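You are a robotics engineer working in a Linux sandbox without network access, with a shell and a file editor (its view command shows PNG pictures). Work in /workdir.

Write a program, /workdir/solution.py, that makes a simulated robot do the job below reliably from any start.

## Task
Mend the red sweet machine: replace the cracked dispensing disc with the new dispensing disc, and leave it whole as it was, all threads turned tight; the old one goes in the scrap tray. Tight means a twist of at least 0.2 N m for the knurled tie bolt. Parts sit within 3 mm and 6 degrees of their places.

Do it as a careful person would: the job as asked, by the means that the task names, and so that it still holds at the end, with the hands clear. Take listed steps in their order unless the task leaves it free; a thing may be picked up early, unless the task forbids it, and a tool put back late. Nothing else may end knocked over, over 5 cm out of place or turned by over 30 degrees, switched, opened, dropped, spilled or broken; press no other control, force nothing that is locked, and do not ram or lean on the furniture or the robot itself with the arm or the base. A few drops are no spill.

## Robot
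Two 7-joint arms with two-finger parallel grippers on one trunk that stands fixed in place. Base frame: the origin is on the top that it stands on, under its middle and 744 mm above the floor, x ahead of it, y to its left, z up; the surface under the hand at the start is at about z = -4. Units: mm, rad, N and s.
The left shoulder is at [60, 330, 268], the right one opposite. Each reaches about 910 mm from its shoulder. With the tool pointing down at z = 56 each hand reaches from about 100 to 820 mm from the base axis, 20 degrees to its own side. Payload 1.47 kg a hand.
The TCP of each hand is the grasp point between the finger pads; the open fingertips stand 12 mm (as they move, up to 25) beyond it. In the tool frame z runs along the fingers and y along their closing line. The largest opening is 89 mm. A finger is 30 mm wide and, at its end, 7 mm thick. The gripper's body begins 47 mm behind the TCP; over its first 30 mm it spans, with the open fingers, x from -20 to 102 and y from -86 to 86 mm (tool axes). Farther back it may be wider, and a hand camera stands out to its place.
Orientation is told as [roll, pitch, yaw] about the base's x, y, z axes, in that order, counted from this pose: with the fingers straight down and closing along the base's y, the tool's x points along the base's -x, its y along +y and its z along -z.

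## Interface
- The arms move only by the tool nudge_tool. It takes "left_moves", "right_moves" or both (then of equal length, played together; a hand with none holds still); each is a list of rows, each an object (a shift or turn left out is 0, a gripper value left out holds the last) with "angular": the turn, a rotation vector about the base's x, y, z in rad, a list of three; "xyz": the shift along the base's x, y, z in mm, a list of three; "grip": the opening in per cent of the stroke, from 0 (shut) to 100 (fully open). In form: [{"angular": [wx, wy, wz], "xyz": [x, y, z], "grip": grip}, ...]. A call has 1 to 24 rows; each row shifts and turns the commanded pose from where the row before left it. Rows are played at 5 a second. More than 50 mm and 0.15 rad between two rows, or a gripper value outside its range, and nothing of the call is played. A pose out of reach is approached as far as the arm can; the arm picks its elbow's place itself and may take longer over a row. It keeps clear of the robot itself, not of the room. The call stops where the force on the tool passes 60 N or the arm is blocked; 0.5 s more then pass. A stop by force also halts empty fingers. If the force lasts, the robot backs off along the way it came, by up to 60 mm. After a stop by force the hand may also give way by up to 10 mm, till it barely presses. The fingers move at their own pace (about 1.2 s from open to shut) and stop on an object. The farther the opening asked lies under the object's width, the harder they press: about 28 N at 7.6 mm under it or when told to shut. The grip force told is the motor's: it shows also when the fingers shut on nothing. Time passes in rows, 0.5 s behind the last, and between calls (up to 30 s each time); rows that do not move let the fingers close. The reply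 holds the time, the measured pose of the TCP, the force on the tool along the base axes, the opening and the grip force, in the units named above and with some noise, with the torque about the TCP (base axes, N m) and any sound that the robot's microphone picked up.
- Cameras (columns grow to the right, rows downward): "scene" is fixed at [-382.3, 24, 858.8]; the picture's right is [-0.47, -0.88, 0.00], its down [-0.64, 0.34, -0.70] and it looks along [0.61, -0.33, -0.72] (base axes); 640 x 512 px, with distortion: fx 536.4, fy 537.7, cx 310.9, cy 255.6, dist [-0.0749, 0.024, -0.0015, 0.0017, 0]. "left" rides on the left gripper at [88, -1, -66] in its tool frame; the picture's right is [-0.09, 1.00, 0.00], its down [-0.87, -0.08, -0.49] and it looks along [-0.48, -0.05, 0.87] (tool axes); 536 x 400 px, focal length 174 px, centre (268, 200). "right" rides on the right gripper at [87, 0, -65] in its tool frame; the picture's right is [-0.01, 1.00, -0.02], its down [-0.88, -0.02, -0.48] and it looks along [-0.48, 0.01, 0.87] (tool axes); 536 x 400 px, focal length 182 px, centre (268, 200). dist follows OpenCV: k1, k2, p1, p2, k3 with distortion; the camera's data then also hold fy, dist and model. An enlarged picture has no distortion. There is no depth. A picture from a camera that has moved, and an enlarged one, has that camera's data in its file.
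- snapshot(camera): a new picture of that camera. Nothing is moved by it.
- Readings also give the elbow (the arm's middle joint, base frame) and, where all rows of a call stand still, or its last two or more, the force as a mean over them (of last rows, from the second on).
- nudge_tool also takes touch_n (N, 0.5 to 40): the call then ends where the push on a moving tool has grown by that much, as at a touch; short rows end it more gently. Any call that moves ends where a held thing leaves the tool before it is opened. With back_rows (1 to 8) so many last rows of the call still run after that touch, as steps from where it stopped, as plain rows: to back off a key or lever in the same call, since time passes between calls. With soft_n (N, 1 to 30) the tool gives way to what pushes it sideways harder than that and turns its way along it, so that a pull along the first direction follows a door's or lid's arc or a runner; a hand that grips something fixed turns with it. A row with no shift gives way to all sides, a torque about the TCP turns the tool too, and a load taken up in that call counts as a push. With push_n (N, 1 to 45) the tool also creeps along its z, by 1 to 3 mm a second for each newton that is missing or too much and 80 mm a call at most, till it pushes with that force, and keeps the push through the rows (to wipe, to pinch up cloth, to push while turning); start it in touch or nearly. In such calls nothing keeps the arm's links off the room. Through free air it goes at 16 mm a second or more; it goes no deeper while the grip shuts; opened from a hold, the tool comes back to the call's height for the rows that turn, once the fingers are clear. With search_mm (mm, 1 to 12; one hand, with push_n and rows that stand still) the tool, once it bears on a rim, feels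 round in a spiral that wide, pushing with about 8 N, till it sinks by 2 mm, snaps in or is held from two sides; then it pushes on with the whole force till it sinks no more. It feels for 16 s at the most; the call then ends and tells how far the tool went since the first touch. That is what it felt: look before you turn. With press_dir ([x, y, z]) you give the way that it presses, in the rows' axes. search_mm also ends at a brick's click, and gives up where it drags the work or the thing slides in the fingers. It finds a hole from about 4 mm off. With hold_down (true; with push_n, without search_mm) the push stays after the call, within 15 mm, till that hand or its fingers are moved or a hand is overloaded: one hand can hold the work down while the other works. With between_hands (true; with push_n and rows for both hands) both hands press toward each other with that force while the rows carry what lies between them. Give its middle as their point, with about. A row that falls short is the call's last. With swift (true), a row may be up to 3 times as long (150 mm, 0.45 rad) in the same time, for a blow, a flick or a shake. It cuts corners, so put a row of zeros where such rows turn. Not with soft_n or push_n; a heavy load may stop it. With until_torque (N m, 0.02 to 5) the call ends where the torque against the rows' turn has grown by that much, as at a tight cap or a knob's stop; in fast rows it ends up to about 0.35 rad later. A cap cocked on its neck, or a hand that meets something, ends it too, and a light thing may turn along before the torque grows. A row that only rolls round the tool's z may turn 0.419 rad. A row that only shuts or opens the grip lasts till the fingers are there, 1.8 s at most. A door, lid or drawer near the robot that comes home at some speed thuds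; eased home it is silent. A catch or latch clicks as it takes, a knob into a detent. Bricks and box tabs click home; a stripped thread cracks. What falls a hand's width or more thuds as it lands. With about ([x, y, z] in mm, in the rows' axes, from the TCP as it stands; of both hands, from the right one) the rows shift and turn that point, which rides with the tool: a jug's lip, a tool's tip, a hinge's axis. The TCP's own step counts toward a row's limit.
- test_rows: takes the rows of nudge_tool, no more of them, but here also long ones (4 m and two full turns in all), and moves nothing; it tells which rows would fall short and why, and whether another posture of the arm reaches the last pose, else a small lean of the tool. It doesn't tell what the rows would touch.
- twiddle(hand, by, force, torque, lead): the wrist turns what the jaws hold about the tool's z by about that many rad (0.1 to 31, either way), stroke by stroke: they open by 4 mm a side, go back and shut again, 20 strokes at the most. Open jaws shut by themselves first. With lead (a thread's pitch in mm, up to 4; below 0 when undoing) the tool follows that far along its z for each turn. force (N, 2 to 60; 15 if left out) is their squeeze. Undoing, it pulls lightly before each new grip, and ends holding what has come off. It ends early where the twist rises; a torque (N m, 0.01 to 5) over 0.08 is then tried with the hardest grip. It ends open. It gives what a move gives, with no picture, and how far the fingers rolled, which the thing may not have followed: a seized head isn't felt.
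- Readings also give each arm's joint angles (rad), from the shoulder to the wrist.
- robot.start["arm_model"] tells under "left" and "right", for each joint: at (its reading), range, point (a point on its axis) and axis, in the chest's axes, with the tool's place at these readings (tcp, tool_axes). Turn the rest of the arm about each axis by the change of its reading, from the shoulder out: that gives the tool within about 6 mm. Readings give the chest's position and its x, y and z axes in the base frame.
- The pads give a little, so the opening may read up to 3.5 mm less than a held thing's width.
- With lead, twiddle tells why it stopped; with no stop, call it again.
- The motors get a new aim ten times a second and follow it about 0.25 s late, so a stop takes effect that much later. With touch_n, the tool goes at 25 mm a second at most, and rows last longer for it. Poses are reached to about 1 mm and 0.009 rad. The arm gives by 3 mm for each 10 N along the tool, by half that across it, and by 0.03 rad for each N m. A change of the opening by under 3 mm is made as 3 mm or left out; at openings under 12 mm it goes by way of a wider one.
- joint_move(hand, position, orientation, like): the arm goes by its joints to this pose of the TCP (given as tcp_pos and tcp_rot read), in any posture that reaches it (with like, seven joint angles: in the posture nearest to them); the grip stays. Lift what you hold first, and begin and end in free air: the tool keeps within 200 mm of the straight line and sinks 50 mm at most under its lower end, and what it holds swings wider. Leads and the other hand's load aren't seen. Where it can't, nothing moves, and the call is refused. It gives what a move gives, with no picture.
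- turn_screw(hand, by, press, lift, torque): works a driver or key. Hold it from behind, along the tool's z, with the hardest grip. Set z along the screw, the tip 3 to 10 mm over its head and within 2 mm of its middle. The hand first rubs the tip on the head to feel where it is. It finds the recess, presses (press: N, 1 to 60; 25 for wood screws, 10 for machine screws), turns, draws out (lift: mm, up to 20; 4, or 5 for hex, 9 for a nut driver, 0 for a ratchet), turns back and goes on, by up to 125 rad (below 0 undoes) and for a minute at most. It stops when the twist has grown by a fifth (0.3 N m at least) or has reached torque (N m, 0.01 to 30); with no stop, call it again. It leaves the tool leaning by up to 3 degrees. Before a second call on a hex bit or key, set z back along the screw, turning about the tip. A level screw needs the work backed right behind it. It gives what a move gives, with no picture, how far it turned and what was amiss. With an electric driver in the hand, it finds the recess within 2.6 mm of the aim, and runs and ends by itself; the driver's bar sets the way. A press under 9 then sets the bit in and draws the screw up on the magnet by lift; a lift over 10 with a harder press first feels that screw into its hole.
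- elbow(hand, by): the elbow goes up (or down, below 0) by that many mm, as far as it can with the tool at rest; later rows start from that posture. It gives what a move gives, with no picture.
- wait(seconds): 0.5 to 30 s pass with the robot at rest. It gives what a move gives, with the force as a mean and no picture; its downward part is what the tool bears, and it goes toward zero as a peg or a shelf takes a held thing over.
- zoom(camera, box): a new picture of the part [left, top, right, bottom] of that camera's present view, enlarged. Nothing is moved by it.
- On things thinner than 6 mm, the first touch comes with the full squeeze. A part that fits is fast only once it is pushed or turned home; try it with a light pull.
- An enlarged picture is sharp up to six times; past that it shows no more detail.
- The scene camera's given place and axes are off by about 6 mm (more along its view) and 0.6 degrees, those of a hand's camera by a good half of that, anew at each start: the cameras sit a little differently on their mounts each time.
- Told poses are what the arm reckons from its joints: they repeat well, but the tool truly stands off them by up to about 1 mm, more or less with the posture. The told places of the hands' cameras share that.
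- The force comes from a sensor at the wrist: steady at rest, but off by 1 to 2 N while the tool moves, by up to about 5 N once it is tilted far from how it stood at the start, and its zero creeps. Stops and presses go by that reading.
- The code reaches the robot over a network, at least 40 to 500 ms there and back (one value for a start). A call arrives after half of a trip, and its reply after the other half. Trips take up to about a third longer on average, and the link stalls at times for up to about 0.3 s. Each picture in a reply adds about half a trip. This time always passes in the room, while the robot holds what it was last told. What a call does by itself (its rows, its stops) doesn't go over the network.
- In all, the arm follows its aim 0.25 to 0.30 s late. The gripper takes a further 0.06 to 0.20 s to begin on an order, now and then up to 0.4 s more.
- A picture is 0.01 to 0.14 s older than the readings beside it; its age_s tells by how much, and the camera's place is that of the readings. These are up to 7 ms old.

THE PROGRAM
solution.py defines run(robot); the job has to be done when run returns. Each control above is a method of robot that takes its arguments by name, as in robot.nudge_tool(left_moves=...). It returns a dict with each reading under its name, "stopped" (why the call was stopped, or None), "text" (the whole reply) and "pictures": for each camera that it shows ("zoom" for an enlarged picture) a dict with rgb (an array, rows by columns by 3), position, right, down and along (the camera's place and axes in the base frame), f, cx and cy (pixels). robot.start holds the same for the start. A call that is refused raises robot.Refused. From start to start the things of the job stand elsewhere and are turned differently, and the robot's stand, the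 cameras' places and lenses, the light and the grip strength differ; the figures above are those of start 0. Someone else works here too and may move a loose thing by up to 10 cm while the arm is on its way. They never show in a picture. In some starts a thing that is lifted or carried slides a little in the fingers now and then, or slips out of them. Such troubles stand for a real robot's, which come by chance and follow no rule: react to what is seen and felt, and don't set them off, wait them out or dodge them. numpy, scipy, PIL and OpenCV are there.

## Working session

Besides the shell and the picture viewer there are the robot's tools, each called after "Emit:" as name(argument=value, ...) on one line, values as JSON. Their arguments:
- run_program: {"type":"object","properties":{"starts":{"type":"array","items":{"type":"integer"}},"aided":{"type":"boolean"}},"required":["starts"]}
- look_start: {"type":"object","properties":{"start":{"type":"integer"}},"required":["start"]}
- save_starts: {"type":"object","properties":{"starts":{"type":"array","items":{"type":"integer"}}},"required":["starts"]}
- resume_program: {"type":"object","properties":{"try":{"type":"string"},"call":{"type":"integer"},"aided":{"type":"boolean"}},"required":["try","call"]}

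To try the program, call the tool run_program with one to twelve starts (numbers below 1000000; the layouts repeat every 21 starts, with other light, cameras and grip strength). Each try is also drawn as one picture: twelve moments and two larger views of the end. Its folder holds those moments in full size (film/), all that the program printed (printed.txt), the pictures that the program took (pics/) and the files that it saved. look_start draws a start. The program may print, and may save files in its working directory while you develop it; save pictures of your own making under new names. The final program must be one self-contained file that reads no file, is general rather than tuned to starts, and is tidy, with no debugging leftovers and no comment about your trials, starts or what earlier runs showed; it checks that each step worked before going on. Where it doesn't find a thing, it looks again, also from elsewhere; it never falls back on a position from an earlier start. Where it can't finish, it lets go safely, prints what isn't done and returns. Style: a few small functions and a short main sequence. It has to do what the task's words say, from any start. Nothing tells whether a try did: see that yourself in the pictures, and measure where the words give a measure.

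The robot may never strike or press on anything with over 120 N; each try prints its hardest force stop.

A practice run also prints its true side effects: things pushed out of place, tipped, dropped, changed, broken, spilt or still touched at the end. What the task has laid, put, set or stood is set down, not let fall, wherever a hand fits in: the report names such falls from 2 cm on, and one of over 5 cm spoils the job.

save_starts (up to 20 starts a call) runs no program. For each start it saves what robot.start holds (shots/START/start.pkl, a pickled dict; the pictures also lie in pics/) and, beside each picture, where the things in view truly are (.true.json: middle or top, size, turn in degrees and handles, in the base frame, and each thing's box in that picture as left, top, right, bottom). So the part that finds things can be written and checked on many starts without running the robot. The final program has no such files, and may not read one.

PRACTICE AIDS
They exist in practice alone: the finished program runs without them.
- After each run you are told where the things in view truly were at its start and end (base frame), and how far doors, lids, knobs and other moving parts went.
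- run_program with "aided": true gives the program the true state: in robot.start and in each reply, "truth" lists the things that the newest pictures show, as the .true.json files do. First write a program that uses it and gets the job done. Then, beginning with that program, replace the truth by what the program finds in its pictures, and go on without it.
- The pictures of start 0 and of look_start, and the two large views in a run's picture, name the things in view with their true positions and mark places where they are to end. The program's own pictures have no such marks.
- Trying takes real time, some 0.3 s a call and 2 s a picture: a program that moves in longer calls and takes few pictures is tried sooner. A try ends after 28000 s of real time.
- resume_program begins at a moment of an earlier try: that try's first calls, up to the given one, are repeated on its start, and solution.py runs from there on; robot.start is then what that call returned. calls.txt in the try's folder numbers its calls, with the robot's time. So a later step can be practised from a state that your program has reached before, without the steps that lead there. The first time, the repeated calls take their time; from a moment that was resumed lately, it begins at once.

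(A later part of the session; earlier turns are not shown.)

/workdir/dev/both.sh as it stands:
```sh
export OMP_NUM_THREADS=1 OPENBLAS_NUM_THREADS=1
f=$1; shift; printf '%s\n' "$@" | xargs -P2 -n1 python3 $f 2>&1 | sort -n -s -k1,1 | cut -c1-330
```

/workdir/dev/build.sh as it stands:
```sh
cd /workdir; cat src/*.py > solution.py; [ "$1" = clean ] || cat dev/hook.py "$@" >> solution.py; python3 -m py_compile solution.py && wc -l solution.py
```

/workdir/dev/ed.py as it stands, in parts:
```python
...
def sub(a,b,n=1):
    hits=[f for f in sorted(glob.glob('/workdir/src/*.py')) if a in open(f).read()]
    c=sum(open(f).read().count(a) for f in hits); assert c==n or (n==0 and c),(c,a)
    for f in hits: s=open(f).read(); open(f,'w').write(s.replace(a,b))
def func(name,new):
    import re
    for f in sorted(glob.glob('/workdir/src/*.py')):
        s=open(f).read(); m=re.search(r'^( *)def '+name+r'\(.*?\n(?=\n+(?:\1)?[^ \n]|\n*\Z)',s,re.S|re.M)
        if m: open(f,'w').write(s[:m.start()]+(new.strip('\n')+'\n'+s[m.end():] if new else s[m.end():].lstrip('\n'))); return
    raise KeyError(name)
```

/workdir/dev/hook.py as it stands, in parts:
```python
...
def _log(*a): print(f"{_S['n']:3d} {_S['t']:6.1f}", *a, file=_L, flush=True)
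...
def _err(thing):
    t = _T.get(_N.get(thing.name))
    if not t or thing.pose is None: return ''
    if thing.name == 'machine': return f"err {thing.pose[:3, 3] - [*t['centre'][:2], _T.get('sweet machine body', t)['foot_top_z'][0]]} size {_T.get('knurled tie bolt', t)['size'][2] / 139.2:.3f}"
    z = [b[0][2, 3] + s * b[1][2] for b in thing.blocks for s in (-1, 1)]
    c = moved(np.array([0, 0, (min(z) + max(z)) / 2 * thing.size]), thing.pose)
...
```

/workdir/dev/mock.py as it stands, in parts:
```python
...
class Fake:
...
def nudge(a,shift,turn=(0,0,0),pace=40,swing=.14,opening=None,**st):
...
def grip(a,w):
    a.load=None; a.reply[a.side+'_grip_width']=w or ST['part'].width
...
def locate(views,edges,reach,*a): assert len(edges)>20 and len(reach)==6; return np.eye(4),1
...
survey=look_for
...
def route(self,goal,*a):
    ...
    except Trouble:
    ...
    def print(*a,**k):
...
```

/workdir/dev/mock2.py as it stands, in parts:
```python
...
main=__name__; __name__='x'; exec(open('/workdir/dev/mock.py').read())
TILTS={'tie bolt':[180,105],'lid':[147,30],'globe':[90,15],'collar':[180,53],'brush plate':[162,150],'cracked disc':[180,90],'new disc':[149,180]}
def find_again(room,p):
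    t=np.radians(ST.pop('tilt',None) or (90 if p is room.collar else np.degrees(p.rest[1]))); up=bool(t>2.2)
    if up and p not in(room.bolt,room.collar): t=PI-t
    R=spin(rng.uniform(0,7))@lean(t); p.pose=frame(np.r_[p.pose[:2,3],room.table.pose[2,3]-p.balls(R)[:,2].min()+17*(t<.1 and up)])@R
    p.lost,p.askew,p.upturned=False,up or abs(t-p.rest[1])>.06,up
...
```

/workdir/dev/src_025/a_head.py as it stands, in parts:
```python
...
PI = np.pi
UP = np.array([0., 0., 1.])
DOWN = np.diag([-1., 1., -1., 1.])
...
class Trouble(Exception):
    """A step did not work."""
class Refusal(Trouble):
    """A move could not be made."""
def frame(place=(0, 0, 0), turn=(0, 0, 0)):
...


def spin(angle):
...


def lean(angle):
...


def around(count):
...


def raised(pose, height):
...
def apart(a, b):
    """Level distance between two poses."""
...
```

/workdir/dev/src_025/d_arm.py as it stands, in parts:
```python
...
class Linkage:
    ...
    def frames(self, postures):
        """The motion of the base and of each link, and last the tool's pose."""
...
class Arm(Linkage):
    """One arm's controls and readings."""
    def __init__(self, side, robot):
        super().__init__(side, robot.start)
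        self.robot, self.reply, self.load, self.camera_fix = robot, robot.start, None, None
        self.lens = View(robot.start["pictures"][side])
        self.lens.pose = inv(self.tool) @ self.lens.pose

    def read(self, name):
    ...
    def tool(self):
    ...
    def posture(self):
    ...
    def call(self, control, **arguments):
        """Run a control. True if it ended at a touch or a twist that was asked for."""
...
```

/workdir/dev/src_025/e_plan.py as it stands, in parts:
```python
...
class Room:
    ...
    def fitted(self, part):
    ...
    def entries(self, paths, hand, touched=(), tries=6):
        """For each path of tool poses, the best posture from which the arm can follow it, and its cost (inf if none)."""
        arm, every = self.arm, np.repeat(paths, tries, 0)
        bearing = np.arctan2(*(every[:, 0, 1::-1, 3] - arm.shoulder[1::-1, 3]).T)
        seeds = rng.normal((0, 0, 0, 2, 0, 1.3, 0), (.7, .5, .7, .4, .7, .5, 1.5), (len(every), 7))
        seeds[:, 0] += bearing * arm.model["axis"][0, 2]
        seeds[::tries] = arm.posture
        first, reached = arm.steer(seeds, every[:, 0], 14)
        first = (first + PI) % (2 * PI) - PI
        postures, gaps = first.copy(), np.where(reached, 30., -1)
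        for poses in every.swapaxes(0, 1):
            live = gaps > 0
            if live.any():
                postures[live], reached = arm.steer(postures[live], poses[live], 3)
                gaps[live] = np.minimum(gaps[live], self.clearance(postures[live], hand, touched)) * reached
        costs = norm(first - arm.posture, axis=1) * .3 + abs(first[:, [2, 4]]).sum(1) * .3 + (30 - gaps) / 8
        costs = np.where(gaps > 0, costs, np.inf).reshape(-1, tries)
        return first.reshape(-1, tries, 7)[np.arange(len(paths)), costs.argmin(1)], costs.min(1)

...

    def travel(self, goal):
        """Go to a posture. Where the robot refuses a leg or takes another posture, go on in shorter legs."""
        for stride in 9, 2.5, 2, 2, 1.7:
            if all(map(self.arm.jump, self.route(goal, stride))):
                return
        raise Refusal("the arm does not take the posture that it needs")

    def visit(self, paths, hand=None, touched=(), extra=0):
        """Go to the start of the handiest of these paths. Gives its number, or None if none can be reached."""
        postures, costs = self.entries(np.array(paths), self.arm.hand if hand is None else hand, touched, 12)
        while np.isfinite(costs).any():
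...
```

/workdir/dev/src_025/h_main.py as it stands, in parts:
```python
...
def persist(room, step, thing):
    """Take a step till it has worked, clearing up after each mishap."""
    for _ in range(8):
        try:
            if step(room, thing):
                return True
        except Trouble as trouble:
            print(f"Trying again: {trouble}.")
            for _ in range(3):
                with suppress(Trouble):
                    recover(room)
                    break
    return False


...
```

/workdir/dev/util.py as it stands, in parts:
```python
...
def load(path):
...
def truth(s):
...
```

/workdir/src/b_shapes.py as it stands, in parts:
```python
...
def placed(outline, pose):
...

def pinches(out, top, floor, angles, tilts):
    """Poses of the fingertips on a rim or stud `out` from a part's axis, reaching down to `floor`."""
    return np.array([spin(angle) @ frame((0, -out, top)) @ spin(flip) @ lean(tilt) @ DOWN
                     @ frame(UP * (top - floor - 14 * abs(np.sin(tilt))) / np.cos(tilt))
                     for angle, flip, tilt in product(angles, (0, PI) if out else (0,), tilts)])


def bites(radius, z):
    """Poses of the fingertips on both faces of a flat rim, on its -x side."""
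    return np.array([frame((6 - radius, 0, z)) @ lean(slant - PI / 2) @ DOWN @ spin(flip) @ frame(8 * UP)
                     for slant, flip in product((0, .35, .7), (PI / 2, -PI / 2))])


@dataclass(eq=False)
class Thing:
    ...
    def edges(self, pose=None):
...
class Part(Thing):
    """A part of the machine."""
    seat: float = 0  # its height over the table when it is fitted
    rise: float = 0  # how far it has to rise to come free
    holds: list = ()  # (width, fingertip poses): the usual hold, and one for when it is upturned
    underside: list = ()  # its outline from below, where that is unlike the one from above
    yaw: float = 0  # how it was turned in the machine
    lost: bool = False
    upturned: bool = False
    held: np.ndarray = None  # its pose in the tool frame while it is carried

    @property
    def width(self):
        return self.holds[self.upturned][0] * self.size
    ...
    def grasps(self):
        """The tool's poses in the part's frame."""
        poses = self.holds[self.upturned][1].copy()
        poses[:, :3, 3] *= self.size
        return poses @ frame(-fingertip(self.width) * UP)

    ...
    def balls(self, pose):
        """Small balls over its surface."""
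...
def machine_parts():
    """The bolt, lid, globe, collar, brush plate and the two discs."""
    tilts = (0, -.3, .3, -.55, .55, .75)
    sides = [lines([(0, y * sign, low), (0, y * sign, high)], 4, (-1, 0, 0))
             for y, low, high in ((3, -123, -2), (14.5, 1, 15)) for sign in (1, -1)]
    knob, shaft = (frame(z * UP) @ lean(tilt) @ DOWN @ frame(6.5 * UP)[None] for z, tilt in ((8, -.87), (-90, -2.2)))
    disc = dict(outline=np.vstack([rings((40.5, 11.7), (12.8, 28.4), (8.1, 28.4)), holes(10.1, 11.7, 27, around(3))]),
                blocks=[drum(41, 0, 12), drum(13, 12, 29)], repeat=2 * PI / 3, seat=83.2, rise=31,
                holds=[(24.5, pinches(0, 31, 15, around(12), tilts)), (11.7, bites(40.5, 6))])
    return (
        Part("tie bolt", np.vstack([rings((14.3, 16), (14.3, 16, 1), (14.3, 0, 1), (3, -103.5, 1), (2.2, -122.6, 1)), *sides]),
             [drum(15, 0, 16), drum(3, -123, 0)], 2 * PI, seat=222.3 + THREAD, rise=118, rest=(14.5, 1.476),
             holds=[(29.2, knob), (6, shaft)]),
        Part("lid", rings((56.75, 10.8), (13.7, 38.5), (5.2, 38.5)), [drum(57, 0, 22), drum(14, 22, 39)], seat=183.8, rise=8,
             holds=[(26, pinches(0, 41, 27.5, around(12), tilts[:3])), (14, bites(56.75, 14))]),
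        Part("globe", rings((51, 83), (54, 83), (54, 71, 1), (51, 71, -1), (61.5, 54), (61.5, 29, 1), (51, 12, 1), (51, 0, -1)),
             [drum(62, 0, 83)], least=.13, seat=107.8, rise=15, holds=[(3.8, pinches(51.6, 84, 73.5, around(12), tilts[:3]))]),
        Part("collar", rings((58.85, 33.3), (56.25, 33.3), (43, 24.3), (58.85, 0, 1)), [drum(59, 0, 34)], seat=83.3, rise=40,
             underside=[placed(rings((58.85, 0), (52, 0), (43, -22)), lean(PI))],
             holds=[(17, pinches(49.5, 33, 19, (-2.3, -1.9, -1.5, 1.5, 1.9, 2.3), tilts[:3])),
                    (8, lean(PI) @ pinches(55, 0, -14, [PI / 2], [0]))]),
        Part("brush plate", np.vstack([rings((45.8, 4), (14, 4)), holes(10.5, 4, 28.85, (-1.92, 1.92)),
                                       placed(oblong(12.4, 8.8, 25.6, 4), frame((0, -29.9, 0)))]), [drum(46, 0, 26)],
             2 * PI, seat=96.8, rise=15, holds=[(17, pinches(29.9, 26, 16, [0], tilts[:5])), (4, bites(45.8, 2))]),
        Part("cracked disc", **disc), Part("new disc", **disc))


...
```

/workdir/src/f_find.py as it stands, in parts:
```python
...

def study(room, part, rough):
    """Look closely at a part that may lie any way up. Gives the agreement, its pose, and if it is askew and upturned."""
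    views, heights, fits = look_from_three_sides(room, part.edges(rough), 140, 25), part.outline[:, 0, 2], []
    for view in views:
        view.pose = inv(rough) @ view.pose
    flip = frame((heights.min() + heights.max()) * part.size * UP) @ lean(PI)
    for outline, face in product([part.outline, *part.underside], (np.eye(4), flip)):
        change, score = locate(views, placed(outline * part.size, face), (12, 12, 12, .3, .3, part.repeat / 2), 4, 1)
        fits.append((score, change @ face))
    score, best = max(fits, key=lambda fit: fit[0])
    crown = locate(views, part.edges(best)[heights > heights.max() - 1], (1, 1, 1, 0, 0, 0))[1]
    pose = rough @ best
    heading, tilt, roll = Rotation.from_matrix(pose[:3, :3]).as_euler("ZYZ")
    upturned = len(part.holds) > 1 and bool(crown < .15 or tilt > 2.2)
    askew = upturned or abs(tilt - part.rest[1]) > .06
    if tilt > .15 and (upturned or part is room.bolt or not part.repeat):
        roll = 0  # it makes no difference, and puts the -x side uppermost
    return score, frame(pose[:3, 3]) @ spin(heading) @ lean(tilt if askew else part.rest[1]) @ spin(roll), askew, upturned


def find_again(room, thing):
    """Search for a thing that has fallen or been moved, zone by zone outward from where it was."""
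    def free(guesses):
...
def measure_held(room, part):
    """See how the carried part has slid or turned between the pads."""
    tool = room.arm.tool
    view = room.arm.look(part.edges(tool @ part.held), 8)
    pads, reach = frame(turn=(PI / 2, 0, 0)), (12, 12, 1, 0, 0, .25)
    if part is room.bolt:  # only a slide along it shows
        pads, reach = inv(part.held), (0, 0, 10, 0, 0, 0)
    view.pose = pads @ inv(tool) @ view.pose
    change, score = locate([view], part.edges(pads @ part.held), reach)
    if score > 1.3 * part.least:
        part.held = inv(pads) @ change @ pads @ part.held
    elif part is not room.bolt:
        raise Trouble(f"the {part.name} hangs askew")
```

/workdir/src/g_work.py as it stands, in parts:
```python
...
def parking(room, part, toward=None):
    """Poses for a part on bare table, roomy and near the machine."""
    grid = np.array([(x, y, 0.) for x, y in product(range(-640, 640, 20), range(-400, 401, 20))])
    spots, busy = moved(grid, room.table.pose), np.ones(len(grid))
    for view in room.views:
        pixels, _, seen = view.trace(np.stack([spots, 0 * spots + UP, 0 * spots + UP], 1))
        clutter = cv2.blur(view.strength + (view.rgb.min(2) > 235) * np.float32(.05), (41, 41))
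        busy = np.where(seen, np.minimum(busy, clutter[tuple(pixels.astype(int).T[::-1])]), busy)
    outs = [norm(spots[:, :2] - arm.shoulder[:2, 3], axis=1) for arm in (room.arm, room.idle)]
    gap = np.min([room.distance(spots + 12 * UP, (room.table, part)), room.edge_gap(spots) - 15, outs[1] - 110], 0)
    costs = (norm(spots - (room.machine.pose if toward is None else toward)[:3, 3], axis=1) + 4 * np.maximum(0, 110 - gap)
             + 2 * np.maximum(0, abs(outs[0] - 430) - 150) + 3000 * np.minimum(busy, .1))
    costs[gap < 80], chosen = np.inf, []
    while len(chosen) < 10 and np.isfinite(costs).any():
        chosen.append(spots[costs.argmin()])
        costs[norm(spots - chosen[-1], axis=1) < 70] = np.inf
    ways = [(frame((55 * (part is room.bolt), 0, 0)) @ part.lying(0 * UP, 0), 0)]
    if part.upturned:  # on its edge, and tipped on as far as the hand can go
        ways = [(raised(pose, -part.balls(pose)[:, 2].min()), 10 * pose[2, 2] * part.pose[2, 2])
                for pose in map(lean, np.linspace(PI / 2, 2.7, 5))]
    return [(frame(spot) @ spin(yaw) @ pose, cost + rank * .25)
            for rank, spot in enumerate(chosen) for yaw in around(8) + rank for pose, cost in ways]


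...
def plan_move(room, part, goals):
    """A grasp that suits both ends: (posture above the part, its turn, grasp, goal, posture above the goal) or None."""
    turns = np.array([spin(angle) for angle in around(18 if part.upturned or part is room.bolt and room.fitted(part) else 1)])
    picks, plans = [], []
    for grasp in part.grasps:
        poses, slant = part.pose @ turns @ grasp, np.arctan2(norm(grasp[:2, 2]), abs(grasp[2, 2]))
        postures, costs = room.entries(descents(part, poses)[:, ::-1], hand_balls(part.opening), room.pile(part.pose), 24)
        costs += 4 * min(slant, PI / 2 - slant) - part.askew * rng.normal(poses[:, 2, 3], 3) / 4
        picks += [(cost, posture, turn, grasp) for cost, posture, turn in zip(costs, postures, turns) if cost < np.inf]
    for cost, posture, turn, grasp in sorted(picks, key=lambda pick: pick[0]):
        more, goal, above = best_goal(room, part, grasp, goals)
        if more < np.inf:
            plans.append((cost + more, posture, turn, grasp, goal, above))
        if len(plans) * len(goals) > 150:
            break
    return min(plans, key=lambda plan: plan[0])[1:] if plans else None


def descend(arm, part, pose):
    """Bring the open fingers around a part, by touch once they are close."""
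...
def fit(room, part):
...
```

```bash
cd /workdir && cat /tmp/noroute.txt | cut -c1-200 | head -50; cat dev/lib.py | head -80; cat > /tmp/t.py <<'E'
main=__name__; __name__='x'; exec(open('/workdir/dev/mock.py').read())
W=pickle.load(open('/tmp/W56.pkl','rb')); T={**util.truth(56),**util.survey(56)[1]}
print(W['new disc'][0][:3,3], T['new dispensing disc'])
E
python3 /tmp/t.py
```

```text
43
 NOROUTE
ends
[[ 1.09 -0.77 -0.4   2.06 -0.28  1.8  -2.41]
 [-2.36 -0.67 -0.76  1.54 -0.51  2.07 -2.56]]
[ -18.98  -42.28  -62.53  -71.04  -67.22  -58.35  -64.02 -104.8  -141.02 -163.23 -159.23 -139.3   -96.41  -29.23   19.56]
[[ 307.31  326.06  321.22  292.46  241.59  172.52   90.93    3.82  -81.11 -156.11 -214.14 -249.48 -258.33 -239.16 -192.95]
 [-243.28 -320.19 -400.5  -477.05 -542.76 -591.32 -617.77 -619.05 -594.24 -544.81 -474.49 -388.98 -295.55 -202.34 -117.68]
 [ 414.44  422.49  430.19  437.55  444.56  451.23  457.58  463.61  469.34  474.77  479.92  484.8   489.43  493.82  498.  ]]
[312.97 542.06 398.  ]
48
 NOROUTE
ends
[[ 0.87 -0.02  0.07  1.42  0.    1.75 -2.19]
 [-1.68 -0.93 -0.76  1.94 -0.63  1.9  -2.43]]
[  27.85   -2.48  -25.22  -38.46  -49.35 -128.59 -195.19 -243.7  -268.47 -272.94 -249.76 -202.17 -135.09  -54.57   17.93]
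[[ 318.95  391.18  434.23  445.87  426.39  378.54  307.17  218.81  121.06   21.85  -71.15 -151.22 -213.06 -253.16 -269.93]
 [  32.08  -61.59 -168.99 -281.52 -390.41 -487.44 -565.59 -619.63 -646.44 -645.21 -617.39 -566.43 -497.36 -416.33 -329.95]
 [ 451.6   464.35  476.04  486.11  494.03  499.36  501.71  500.79  496.41  488.46  476.93  461.91  443.58  422.17  398.  ]]
[117.17 655.11 398.  ]
53
 cal knob5.6 L:tie-50 L:lid0 L:glo0 L:col0 L:bru0 L:cra0 NOROUTE
ends
[[ 1.3   0.   -0.08  2.37  0.34  0.41 -0.64]
 [ 2.13 -0.52  0.08  2.75 -0.05  1.45 -0.15]]
[ 31.46  -8.75 -37.01 -42.4  -23.07  -2.38 -33.12 -57.44 -47.34 -43.02 -48.43 -41.08 -19.5    4.83  29.23]
[[ 224.71  179.31  137.02   98.47   64.16   34.49    9.75   -9.94  -24.55  -34.18  -39.04  -39.44  -35.78  -28.53  -18.2 ]
 [-148.51 -139.25 -124.95 -106.18  -83.61  -57.93  -29.9    -0.29   30.15   60.68   90.61  119.33  146.28  171.01  193.17]
 [ 165.48  160.96  156.77  152.93  149.5   146.51  144.02  142.08  140.77  140.13  140.23  141.14  142.9   145.57  149.19]]
[ 117.33 -655.06  497.8 ]
54
 NOROUTE
ends
[[ 0.59 -0.01  0.18  1.52  0.    1.62 -2.37]
 [-1.9  -0.74 -0.76  1.52 -0.58  2.12 -2.49]]
[  24.54    3.29   -9.54  -49.58 -131.31 -199.49 -246.47 -269.   -268.04 -235.84 -175.79  -93.42    4.15   12.09    8.98]
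[[ 391.74  451.06  478.    471.46  432.95  366.53  278.4   176.37   69.23  -34.04 -125.01 -196.45 -242.93 -261.2  -250.39]
 [   4.9   111.94  228.76  346.04  454.55  545.9   613.22  651.75  659.13  635.6   583.89  508.98  417.57  317.52  217.13]
 [ 410.08  431.39  452.31  472.2   490.49  506.63  520.11  530.5   537.45  540.68  540.    535.33  526.66  514.09  497.8 ]]
[ 275.5 -278.1  476.4]
import sys,glob,time; sys.path.insert(0,'/workdir/dev')
import util
from PIL import Image
for f in sorted(glob.glob('/workdir/src/*.py')): exec(compile(open(f).read(),f,'exec'))
np.set_printoptions(suppress=True,precision=2,linewidth=220)
def sviews(s):
    V,T,L=util.survey(s); T={**util.truth(s),**T}
    return [View(c) for c in V if c['cam']!='scene'],T,L
def gpose(g): return frame(g[:3],g[3]*UP)@np.diag([g[4]]*3+[1])
def overlay(v,Es,k=1):
    im=cv2.resize((255*(v.rgb/255.)**.75).astype(np.uint8),None,fx=k,fy=k,interpolation=cv2.INTER_CUBIC)
    for E,col in zip(Es,[(0,255,0),(0,255,255),(255,0,255),(255,255,0),(0,0,255),(255,255,255)]*3):
        p,_,s=v.trace(E)
        for u,w in p[s]: cv2.circle(im,(int((u+.5)*k),int((w+.5)*k)),1,col,-1)
    return im
def sheet(ims,cols,out='/tmp/m.png',scale=1):
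    h=max(i.shape[0] for i in ims); w=max(i.shape[1] for i in ims)
    ims=[np.pad(i,((0,h-i.shape[0]),(0,w-i.shape[1]),(0,0))) for i in ims]
    ims=ims+[ims[0]*0]*(-len(ims)%cols)
    m=np.vstack([np.hstack(ims[i:i+cols]) for i in range(0,len(ims),cols)])
    Image.fromarray(cv2.resize(m,None,fx=scale,fy=scale,interpolation=cv2.INTER_AREA)).save(out)
import fit0
def zv(n):
    r,k=n.split('/'); return View(fit0.corr(util.load(f'/workdir/runs/{r}_start10/pics/{k}_zoom.png'),np.load('/workdir/dev/cal10.npy')))
import json,os,pickle
def rpics(run,kind='zoom'):
    d=glob.glob(f'/workdir/runs/{run}')[0]; return sorted(glob.glob(f'{d}/pics/*_{kind}.png'),key=lambda p:int(os.path.basename(p).split('_')[0]))
def rv(p): return View(util.load(p))
def bycall(run):
    """call number -> picture path"""
    d=glob.glob(f'/workdir/runs/{run}')[0]; L=[l.split() for l in open(d+'/calls.txt')]
    return dict(zip([int(l[0]) for l in L if l[3]=='zoom'],rpics(run)))
import re
def events(run):
    """measure/held events of a logged run: dicts with call, name, view (calibrated), true centre, yaw"""
    d=glob.glob(f'/workdir/runs/{run}')[0]; P=bycall(run); S=pickle.load(open(d+'/states.pkl','rb')); out=[]; side=None
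    last=S[max(S)]; st=util.load(d+'/pics/000_left.png')
    for l in open(d+'/log.txt'):
        w=l.split()
        if len(w)>4 and w[2]=='.' and w[3] not in('dev','TEXT'): side={'l':'left','r':'right'}[w[4]]; width=float(re.search(r' w (\S+)',l).group(1))
        m=re.match(r' *(\d+) +\S+ (measure|held) (.*?) (True|False|None|[\d.]+) ',l)
        if not m or int(m.group(1)) not in P: continue
        A=[np.array(a.replace(',',' ').split(),float) for a in re.findall(r'\[([^\]]*)\]',l)]
        v=rv(P[int(m.group(1))]); v.raw=v.pose.copy(); fx=last['fix'][side]
        if fx is not None: v.pose=v.pose@fx
        e=dict(call=int(m.group(1)),kind=m.group(2),name=m.group(3),view=v,A=A,line=l,size=last['things']['machine']['size'],side=side,width=width,run=run)
        t=re.search(r'true yaw (\S+) tilt (\S+)',l)
        if t: e['tyaw']=np.radians(float(t.group(1))); e['tilt']=float(t.group(2))
        if e['kind']=='measure':
            e['pos']=A[0]; e['yaw']=np.radians(float(re.search(r' yaw (\S+)',l).group(1)))
            if t: e['true']=A[0]-A[2]
        out.append(e)
    return out
PARTS={p.name:p for p in machine_parts()}
class FakeR:
    class Refused(Exception): pass
    def __init__(s,start): s.start=start
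def putq(a,q,w=None):
    T=a.frames(np.array(q)[None])[0,8]; a.reply=dict(a.reply); k=a.side
    a.reply.update({k+'_joint angles':np.array(q),k+'_tcp_pos':T[:3,3],k+'_tcp_rot':Rotation.from_matrix((T@DOWN)[:3,:3]).as_euler('xyz')})
    if w is not None: a.reply[k+'_grip_width']=w
def room_at(run,call):
    d=glob.glob(f'/workdir/runs/{run}')[0]; S=pickle.load(open(d+'/states.pkl','rb')); st=S[max([k for k in S if k<=call] or [min(S)])]
    room=Room(FakeR(util.start(int(d.split('start')[-1])%21)))
    if room.arm.side!=st['side']: room.arm,room.idle=room.idle,room.arm
    for t in room.things:
        for k,v in st['things'][t.name].items(): setattr(t,k,v)
    for a in room.arm,room.idle: a.camera_fix=st['fix'][a.side]
    for l in open(d+'/log.txt'):
        w=l.split()
        if len(w)>4 and w[3]=='joint' and int(w[0])<=call: putq(room.arm if w[4]==room.arm.side[0] else room.idle,np.array(re.search(r'\[([^\]]*)\]',l).group(1).split(),float),float(re.search(r' w (\S+)',l).group(1)))
    return room
def why(room,q,hand=None,touched=(),n=3):
    hand=room.arm.hand if hand is None else hand; c,r=room.arm.balls(np.array(q)[None],hand); out=[]; N=len(ARM_BALLS)
    links=np.r_[room.arm.links,np.full(len(hand),8)]; tips=(links==8)&~np.isin(np.arange(len(links))-N,range(FINGERS,HAND))
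    for t in room.things:
        if t.pose is None or t is room.arm.load: continue
        g=t.distance(c[0])-r; g[links<=1]=999
        if t in touched: g[tips]=999
        out.append((round(float(g.min())),t.name,int(g.argmin())))
[ 734.94 -417.55  -11.  ] {'name': 'new dispensing disc', 'centre': [722.0, -409.0, 9.0], 'size': [83.0, 83.0, 30.0], 'yaw': -75.0, 'tilt': 0, 'foot_top_z': [-6.0, 24.0]}
```

```bash
cd /workdir && cat dev/ed.py && python3 - <<'E'
import sys; sys.path.insert(0,'dev')
from ed import *
sub('''def pinches(out, top, floor, angles, tilts):''','''def pinches(out, top, floor, angles, tilts=(0, -.3, .3, -.55, .55, -.75, .75)):''')
sub('''    tilts = (0, -.3, .3, -.55, .55, .75)\n''','')
sub('pinches(0, 31, 15, around(12), tilts)','pinches(0, 31, 15, around(12))')
sub('''seat=183.8, rise=8,
             holds=[(26, pinches(0, 41, 27.5, around(12), tilts[:3]))''','''seat=183.8, rise=8,
             slant=.4, holds=[(26, pinches(0, 41, 27.5, around(12)))''')
sub('''rise=15, holds=[(3.8, pinches(51.6, 84, 73.5, around(12), tilts[:3]))]''','''rise=15, slant=.4, holds=[(3.8, pinches(51.6, 84, 73.5, around(12)))]''')
sub('''lean(PI))],
             holds=[(17, pinches(49.5, 33, 19, (-2.3, -1.9, -1.5, 1.5, 1.9, 2.3), tilts[:3])),''','''lean(PI))], slant=.4,
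             holds=[(17, pinches(49.5, 33, 19, (-2.3, -1.9, -1.5, 1.5, 1.9, 2.3))),''')
sub('''rise=15, holds=[(17, pinches(29.9, 26, 16, [0], tilts[:5]))''','''rise=15, slant=.6, holds=[(17, pinches(29.9, 26, 16, [0]))''')
sub('''    underside: list = ()''','''    slant: float = 1  # how far the tool may lean in that hold, unless the part lies askew
    underside: list = ()''')
sub('''        poses = self.holds[self.upturned][1].copy()
''','''        poses = self.holds[self.upturned][1]
        poses = poses[self.askew | (-poses[:, 2, 2] > np.cos(self.slant))]
''')
E
rm -f /tmp/noroute.txt; time bash dev/both.sh dev/mock2.py 43 44 45 46
```

```text
import glob
def sub(a,b,n=1):
    hits=[f for f in sorted(glob.glob('/workdir/src/*.py')) if a in open(f).read()]
    c=sum(open(f).read().count(a) for f in hits); assert c==n or (n==0 and c),(c,a)
    for f in hits: s=open(f).read(); open(f,'w').write(s.replace(a,b))
def func(name,new):
    import re
    for f in sorted(glob.glob('/workdir/src/*.py')):
        s=open(f).read(); m=re.search(r'^( *)def '+name+r'\(.*?\n(?=\n+(?:\1)?[^ \n]|\n*\Z)',s,re.S|re.M)
        if m: open(f,'w').write(s[:m.start()]+(new.strip('\n')+'\n'+s[m.end():] if new else s[m.end():].lstrip('\n'))); return
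    raise KeyError(name)
43  [90] <Not done: scrap the cracked disc cpu 41
44  [180] R:cra0(122,17) R:cra-17 [149] R:new0(122,37) R:new0 [162] R:bru0(122,17) R:bru0 [180] R:col0(106,16) R:col-32 [90] R:glo-43 [147] R:lid0(122,17) R:lid0 [180] R:tie-54(106,70) R:tie-50 knob-5.6 cpu 49
45  [90] <Not done: scrap the cracked disc cpu 30
46  [180] NOROUTE <Trying again: no clear way was found for the arm.> NOROUTE <Trying again: no clear way was found for the arm.> NOROUTE <Trying again: no clear way was found for the arm.> R:cra0(122,17) R:cra17 [149] R:new0(138,21) R:new0 [162] R:bru0(122,17) R:bru17 R:bru0 [180] R:col0(89,0) <Not done: fit the collar cpu 110
real	2m40.465s
user	3m48.142s
sys	0m1.085s
```

```bash
cd /workdir && python3 - <<'E'
import sys; sys.path.insert(0,'dev')
from ed import *
sub('''    knob, shaft = (frame(z * UP) @ lean(tilt) @ DOWN @ frame(6.5 * UP)[None] for z, tilt in ((8, -.87), (-90, -2.2)))\n''','')
sub('holds=[(29.2, knob), (6, shaft)]','holds=[(29.2, frame(8 * UP) @ lean(-.87) @ DOWN @ frame(6.5 * UP)[None])]')
sub('pinches(55, 0, -14, [PI / 2], [0])','pinches(55, 0, -18, [0])')
sub('''    if tilt > .15 and (upturned or part is room.bolt or not part.repeat):
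        roll = 0  # it makes no difference, and puts the -x side uppermost
''','''    if part is room.bolt:
        roll = 0  # it makes no difference, and puts the side that it is held from uppermost
''')
sub('''    turns = np.array([spin(angle) for angle in around(18 if part.upturned or part is room.bolt and room.fitted(part) else 1)])
''','''    any_side = part.upturned or part.askew and not part.repeat or part is room.bolt and room.fitted(part)
    turns = np.array([spin(angle) for angle in around(18 if any_side else 1)])
''')
sub('np.linspace(PI / 2, 2.7, 5)','(1, PI / 2, 2.1, 2.4, 2.7)')
E
sed -i "s/'tie bolt':\[180,105\]/'tie bolt':[70,105]/; s/'cracked disc':\[180,90\]/'cracked disc':[180,149]/" dev/mock2.py; cut -c1-200 /tmp/noroute.txt | head -30; rm /tmp/noroute.txt;  time bash dev/both.sh dev/mock2.py 43 45 46 48 49 50
```

```text
43
 NOROUTE
ends
[[ 1.09 -0.77 -0.4   2.06 -0.28  1.8  -2.41]
 [-2.66 -0.53 -0.69  1.56 -0.36  1.98 -2.74]]
[ -18.98  -41.86  -59.63  -63.92  -54.73  -41.48  -62.69 -103.63 -149.11 -171.03 -165.8  -142.56  -98.34  -29.96   26.05]
[[ 307.31  327.02  322.93  294.55  243.61  174.02   91.58    3.44  -82.48 -158.24 -216.63 -251.87 -260.17 -240.14 -192.95]
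 [-243.28 -320.22 -401.04 -478.41 -545.05 -594.43 -621.42 -622.82 -597.7  -547.58 -476.33 -389.88 -295.7  -202.14 -117.68]
 [ 414.44  421.09  427.57  433.9   440.09  446.17  452.14  458.02  463.83  469.58  475.28  480.96  486.63  492.31  498.  ]]
[312.97 542.06 498.  ]
46
 cal knob3.0 R:tie-50 R:lid0 R:glo0 R:col0 R:bru0 [180] NOROUTE
ends
[[ 0.03 -0.8  -0.01  2.84 -0.12  1.11  1.65]
 [ 2.71  0.81 -0.54  1.52 -0.34  1.41  0.69]]
[ 36.56  36.56  36.57  36.57  36.57  36.58  36.58  36.59  36.59 -13.27 -95.04 -57.83 -50.36 -23.19  36.63]
[[ 302.42  318.56  329.67  334.88  333.12  323.35  304.66  276.39  238.21  190.11  132.45   65.95   -8.24  -88.45 -172.4 ]
 [-346.2  -305.46 -261.58 -214.7  -165.31 -114.32  -62.99  -12.9    34.15   76.23  111.28  137.2   151.82  152.98  138.62]
 [ 178.59  186.64  191.67  193.61  192.55  188.72  182.46  174.21  164.45  153.67  142.33  130.84  119.46  108.35   97.5 ]]
[117.21 655.02 498.  ]
46
 cal knob3.0 R:tie-50 R:lid0 R:glo0 R:col0 R:bru0 [180] NOROUTE <Trying again: no clear way was found for the arm.> NOROUTE
ends
[[ 0.03 -0.8  -0.01  2.84 -0.12  1.11  1.65]
 [ 2.71  0.81 -0.53  1.52 -0.34  1.42  0.7 ]]
[ 36.56  36.56  36.57  36.57  36.57  36.58  36.58  36.59  36.59 -13.86 -95.03 -58.84 -51.16 -24.34  36.63]
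[[ 302.42  318.59  329.77  335.05  333.37  323.64  304.95  276.65  238.38  190.17  132.38   65.77   -8.47  -88.63 -172.4 ]
 [-346.2  -305.61 -261.82 -214.97 -165.55 -114.48  -63.04  -12.83   34.33   76.48  111.56  137.44  151.98  153.04  138.62]
 [ 178.59  186.75  191.9   193.97  193.07  189.39  183.28  175.14  165.46  154.69  143.3   131.68  120.09  108.69   97.5 ]]
[117.21 655.02 498.  ]
/workdir/src/d_arm.py:135: UserWarning: Gimbal lock detected. Setting third angle to zero since it is not possible to uniquely determine all angles.
  return self.nudge(pose[:3, 3] - self.tool[:3, 3], turn, **options)
/workdir/src/g_work.py:100: UserWarning: Gimbal lock detected. Setting third angle to zero since it is not possible to uniquely determine all angles.
  if not arm.nudge(-85 * UP, pace=3, touch_n=3) or arm.tool[2, 3] > pose[2, 3] + leeway:
43  [149] R:cra0(120,19) R:cra-17 [180] R:new0(120,19) R:new-17 [150] R:bru0(120,19) R:bru17 [53] R:col-32 [15] R:glo0 [30] R:lid0 [105] <Not done: fit the tie bolt cpu 73
45  [149] L:cra0(137,22) L:cra0 [180] NOROUTE <Trying again: no clear way was found for the arm.> NOROUTE <Trying again: no clear way was found for the arm.> NOROUTE <Trying again: no clear way was found for the arm.> NOROUTE <Trying again: no clear way was found for the arm.> NOROUTE <Trying again: no clear way was found for th
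46  [180] NOROUTE <Trying again: no clear way was found for the arm.> NOROUTE <Trying again: no clear way was found for the arm.> NOROUTE <Trying again: no clear way was found for the arm.> R:cra0(120,19) R:cra17 [149] R:new0(137,22) R:new0 [162] R:bru0(120,19) R:bru17 R:bru0 [180] R:col17(154,47) R:col0 [90] <Not done: fit the 
48  [180] L:cra0(120,19) L:cra32 [149] L:new0(137,22) L:new0 [162] cal R:bru0(120,19) L:bru17 [180] L:col0(89,0) L:col-32 [90] L:glo17 [147] L:lid0(154,25) L:lid0 [70] L:tie-50 knob-5.6 cpu 68
49  [149] L:cra0(137,22) L:cra0 [180] L:new0(120,19) L:new17 [150] L:bru0(137,2) L:bru17 [53] L:col0 [15] L:glo-17 [30] L:lid-17 [105] cal R:tie-50 knob-3.0 cpu 97
50  [180] NOROUTE <Trying again: no clear way was found for the arm.> NOROUTE <Trying again: no clear way was found for the arm.> NOROUTE <Trying again: no clear way was found for the arm.> NOROUTE <Trying again: no clear way was found for the arm.> NOROUTE <Trying again: no clear way was found for the arm.> NOROUTE <Trying agai
real	8m29.242s
user	13m55.991s
sys	0m2.133s
```

```bash
cd /workdir && python3 - <<'E'
import sys; sys.path.insert(0,'dev')
from ed import *
sub('holds=[(29.2, frame(8 * UP) @ lean(-.87) @ DOWN @ frame(6.5 * UP)[None])]','holds=[(29.2, pinches(0, 8, -6.9, [0], (-.87, -1.3)))]')
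sub('''    pose = rough @ best
''','''    pose = rough @ best
    if part is room.globe and (inv(pose) @ raised(room.arm.shoulder, 500))[2, 3] < 0:
        pose = pose @ flip  # its two ends are alike
''')
func('travel','''
    def travel(self, goal):
        """Go to a posture. Where the robot refuses a leg or takes another posture, go on in shorter legs."""
        with suppress(Refusal):
            for stride in 9, 2.5, 2, 2, 1.7:
                if all(map(self.arm.jump, self.route(goal, stride))):
                    return
        self.arm.missed.append(goal)
        raise Refusal("the arm does not get into the posture that it needs")
''')
sub('''        postures, gaps = first.copy(), np.where(reached, 30., -1)
''','''        misses = sum(norm((first - posture)[:, :4], axis=1) < 1 for posture in arm.missed)
        postures, gaps = first.copy(), np.where(reached & (misses < 2), 30., -1)
''')
sub('''.sum(1) * .3 + (30 - gaps) / 8''','''.sum(1) * .3 + (30 - gaps) / 8 + 10 * misses''')
sub('''self.robot, self.reply, self.load, self.camera_fix = robot, robot.start, None, None
''','''self.robot, self.reply, self.load, self.camera_fix = robot, robot.start, None, None
        self.missed = []  # postures that it has lately failed to get into
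''')
sub('''    for _ in range(8):
        try:''','''    room.arm.missed, room.idle.missed = [], []
    for _ in range(12):
        try:''')
E
sed -i 's/cut -c1-330/grep -v -e Gimbal -e "^  " | sed "s\/<Trying again: the arm does not get into the posture that it needs.>\/!\/g" | cut -c1-330/' dev/both.sh; rm /tmp/noroute.txt;  time timeout 570 bash dev/both.sh dev/mock2.py 43 45 46 50
```

```text
43  [149] R:cra0(120,19) R:cra-17 [180] R:new0(120,19) R:new-17 [150] R:bru0(120,19) R:bru17 [53] R:col-32 [15] R:glo0 [30] R:lid0 [105] cal L:tie-74 knob-5.6 cpu 78
45  [149] L:cra0(137,22) L:cra0 [180] NOROUTE ! NOROUTE ! L:new0(120,19) L:new-17 [150] L:bru0(120,19) L:bru-17 [53] L:col-32 [15] L:glo0 [30] L:lid17 [105] L:tie-74 knob-5.6 cpu 119
46  [180] NOROUTE ! NOROUTE ! R:cra0 NOROUTE !(120,19) R:cra17 [149] R:new0(120,19) R:new-32 [162] R:bru0(120,19) R:bru-17 [180] R:col0 NOROUTE !(154,64) R:col0 [90] <Not done: fit the globe cpu 322
50  [180] NOROUTE ! NOROUTE ! NOROUTE ! NOROUTE ! NOROUTE ! cal L:cra0(120,19) L:cra17 [149] L:new0(120,19) L:new-17 [162] R:bru0(137,2) R:bru17 [180] R:col-17 NOROUTE !(154,47) L:col-17 [90] L:glo-32 NOROUTE ! L:glo0 [147] NOROUTE ! NOROUTE ! L:lid0(120,19) L:lid0 [70] R:tie-74 knob-5.6 cpu 251
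real	6m40.588s
user	12m43.491s
sys	0m1.653s
```

```bash
cd /workdir && python3 - <<'E'
import sys; sys.path.insert(0,'dev')
from ed import *
func('bites','''
def bites(radius, z):
    """Poses of the fingertips on both faces of a flat rim, coming from its underside."""
    return np.array([frame((6 - radius, 0, z)) @ lean(-slant - PI / 2) @ DOWN @ spin(flip) @ frame(8 * UP)
                     for slant, flip in product((0, .35, .7), (PI / 2, -PI / 2))])
''')
sub(', (14, bites(56.75, 14))]',']')
func('study','''
def study(room, part, rough):
    """Look closely at a part that may lie any way up. Gives the agreement, its pose, and if it is askew and upturned."""
    views, fits = look_from_three_sides(room, part.edges(rough), 140, 25), []
    for view in views:
        view.pose = inv(rough) @ view.pose
    heights = part.outline[:, 0, 2] * part.size
    flip = frame((heights.min() + heights.max()) * UP) @ lean(PI)
    for outline, face in product([part.outline, *part.underside], (np.eye(4), flip)):
        change, score = locate(views, placed(outline * part.size, face), (12, 12, 12, .3, .3, part.repeat / 2), 4, 1)
        fits.append((score, change @ face))
    score, best = max(fits, key=lambda fit: fit[0])
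    crown, pose = part.edges(best)[heights > heights.max() - 1], rough @ best
    if part in (room.plate, room.old, room.new) and pose[2, 2] > 0 and locate(views, crown, (1, 1, 1, 0, 0, 0))[1] < .15:
        pose = pose @ frame(heights.min() * UP) @ lean(PI)  # what shows is its underside
    if part is room.globe and (inv(pose) @ raised(room.arm.shoulder, 500))[2, 3] < 0:
        pose = pose @ flip  # its two ends are alike
    heading, tilt, roll = Rotation.from_matrix(pose[:3, :3]).as_euler("ZYZ")
    askew = abs(tilt - part.rest[1]) > .06
    pose = frame(pose[:3, 3]) @ spin(heading) @ lean(tilt if askew else part.rest[1]) @ spin(roll * (part is not room.bolt))
    return score, pose, askew, bool(tilt > 2.1) and len(part.holds) > 1
''')
sub('''        ways = [(raised(pose, -part.balls(pose)[:, 2].min()), 10 * pose[2, 2] * part.pose[2, 2])
                for pose in map(lean, (1, PI / 2, 2.1, 2.4, 2.7))]
''','''        ways = [(raised(lean(tilt), -part.balls(lean(tilt))[:, 2].min()), 8 * tilt) for tilt in (.45, .75, 1.04, PI / 2)]
''')
E
sed -i "/if up and p not in/d; s/+17\*(t<.1 and up)//; s/'lid':\[147,30\]/'lid':[20,30]/" dev/mock2.py
cat > dev/fall.py <<'E'

# ---- practice: let parts fall and let the real recovery run
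_R = np.random.default_rng(); _D = []; _arm = dict(n=0)
_pick0 = pick; _plan0 = plan_move
def plan_move(*a):
    _arm['plan'] = _plan0(*a)
    if not _arm['plan']: _log('NOPLAN', a[1].name)
    return _arm['plan']
def _drop(room, part, grasp):
    arm = room.arm; u = _R.random(); w = min(89, part.width + 9) / .89; key = f"{arm.side}_moves"
    fitting = apart(_arm['plan'][3], room.machine.pose) < 30
    if _R.random() < _FLIP and not fitting and part not in (room.bolt, room.lid, room.globe):
        _pick0(room, part, grasp); spot = _arm['plan'][3][:3, 3] if part is not room.old else parking(room, part)[0][0][:3, 3]
        room.visit([[frame(spot + 130 * UP) @ spin(y) @ lean(1.85) @ DOWN @ spin(r)] for y in around(12) for r in (0, PI)])
        arm.load = None; back = (-45 * arm.tool[:3, 2] * (1, 1, 0)).tolist()
        arm.call("nudge_tool", **{key: [dict(grip=70), dict(xyz=back), dict(xyz=back)]}); return 'flip'
    if u < .4 and room.fitted(part):
        descend(arm, part, part.pose @ grasp); arm.grip(0); k = int(_R.integers(4, 9)); how = f'lift{k}'
        arm.call("nudge_tool", **{key: [dict(xyz=[0, 0, 13], **({'grip': w} if i == k else {})) for i in range(min(9, k + 2))]})
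    else:
        _pick0(room, part, grasp); a = arm.tool[:3, 3]; above = _arm['plan'][4]; b = arm.frames(above[None])[0, 8, :3, 3]
        if fitting:
            room.travel(above); arm.load = None
            d = (a - b) * (1, 1, 0); d *= 100 / norm(d); arm.nudge(d); d = -d; n = 5
        else:
            d = (b - a) * (1, 1, 0); d *= min(1, 130 / norm(d)); n = int(norm(d) / 25) + 1; arm.load = None
        k = int(_R.integers(0, n)); how = f"{'to' if fitting else 'from'}{k}/{n}"
        arm.call("nudge_tool", **{key: [dict(xyz=(d / n).tolist(), **({'grip': w} if i == k else {})) for i in range(min(n, k + 3))]})
    return how
_FLIP = .6; _WHEN = set(_R.choice(np.arange(1, 13), 3, replace=False, p=np.array([1, 1, 1, 4, 3, 3, 2, 2, 2, 1, 1, 1]) / 22)); _seen = []
def pick(room, part, grasp):
    k = (part.name, _S.get('step'))
    if k in _seen or (_seen.append(k) or len(_seen) not in _WHEN):
        if part.askew: _log('PICK askew', part.name, 'upturned' * part.upturned, np.degrees(np.arccos(-(part.pose @ grasp)[2, 2])), _err(part))
        return _pick0(room, part, grasp)
    how = _drop(room, part, grasp); room.arm.grip(0); room.arm.load, part.held = part, inv(grasp); _log('DROP', part.name, how)
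    raise Trouble('dropped on purpose')
_persist = persist
def persist(room, step, thing): _S['step'] = step.__name__; return _persist(room, step, thing)
_three = look_from_three_sides; _fa = find_again
def find_again(room, thing): _S['sought'] = thing; return _fa(room, thing)
def look_from_three_sides(room, edges, distance, margin):
    V = _three(room, edges, distance, margin); p = _S['sought']
    _D.append(dict(name=p.name, call=_S['n'], edges=edges, distance=distance, truth=dict(_T), things={x.name: (None if x.pose is None else x.pose.copy(), x.size) for x in room.things},
                   shots=[dict(rgb=cv2.imencode('.png', v.rgb)[1], f=v.f, centre=v.centre, pose=v.pose.copy(), clear=np.packbits(v.clear)) for v in V])); _pickle.dump(_D, open('looks.pkl', 'wb'))
    return V
_study = study
def study(room, part, rough):
    wide = _S['score']; r = _study(room, part, rough); keep = part.pose; part.pose = r[1]; _D[-1]['rough'] = rough; _pickle.dump(_D, open('looks.pkl', 'wb'))
    _log('study', part.name, f'wide {wide:.2f} close {r[0]:.2f} tilt {np.degrees(np.arccos(np.clip(r[1][2, 2], -1, 1))):.0f}', r[2:], _err(part)); part.pose = keep
    return r
_call = Arm.call
def _limited(a, *b, **k):
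    if _S['n'] > 620: raise RuntimeError('budget')
    return _call(a, *b, **k)
Arm.call = _limited
E
bash dev/build.sh dev/fall.py; timeout 500 bash dev/both.sh dev/mock2.py 44 48
```

```text
1399 solution.py
44  [180] R:cra0(59,19) R:cra-17 [149] R:new0(59,19) R:new-32 [162] R:bru0(59,19) R:bru0 [180] R:col17(89,17) R:col32 [90] cal L:glo-17 [20] R:lid0 [70] R:tie-50 knob-5.6 cpu 105
48  [180] L:cra0(59,19) L:cra32 [149] L:new0(59,19) L:new0 [162] cal R:bru0(59,19) L:bru0 [180] L:col0(89,0) L:col-43 [90] <Not done: fit the globe cpu 265
```

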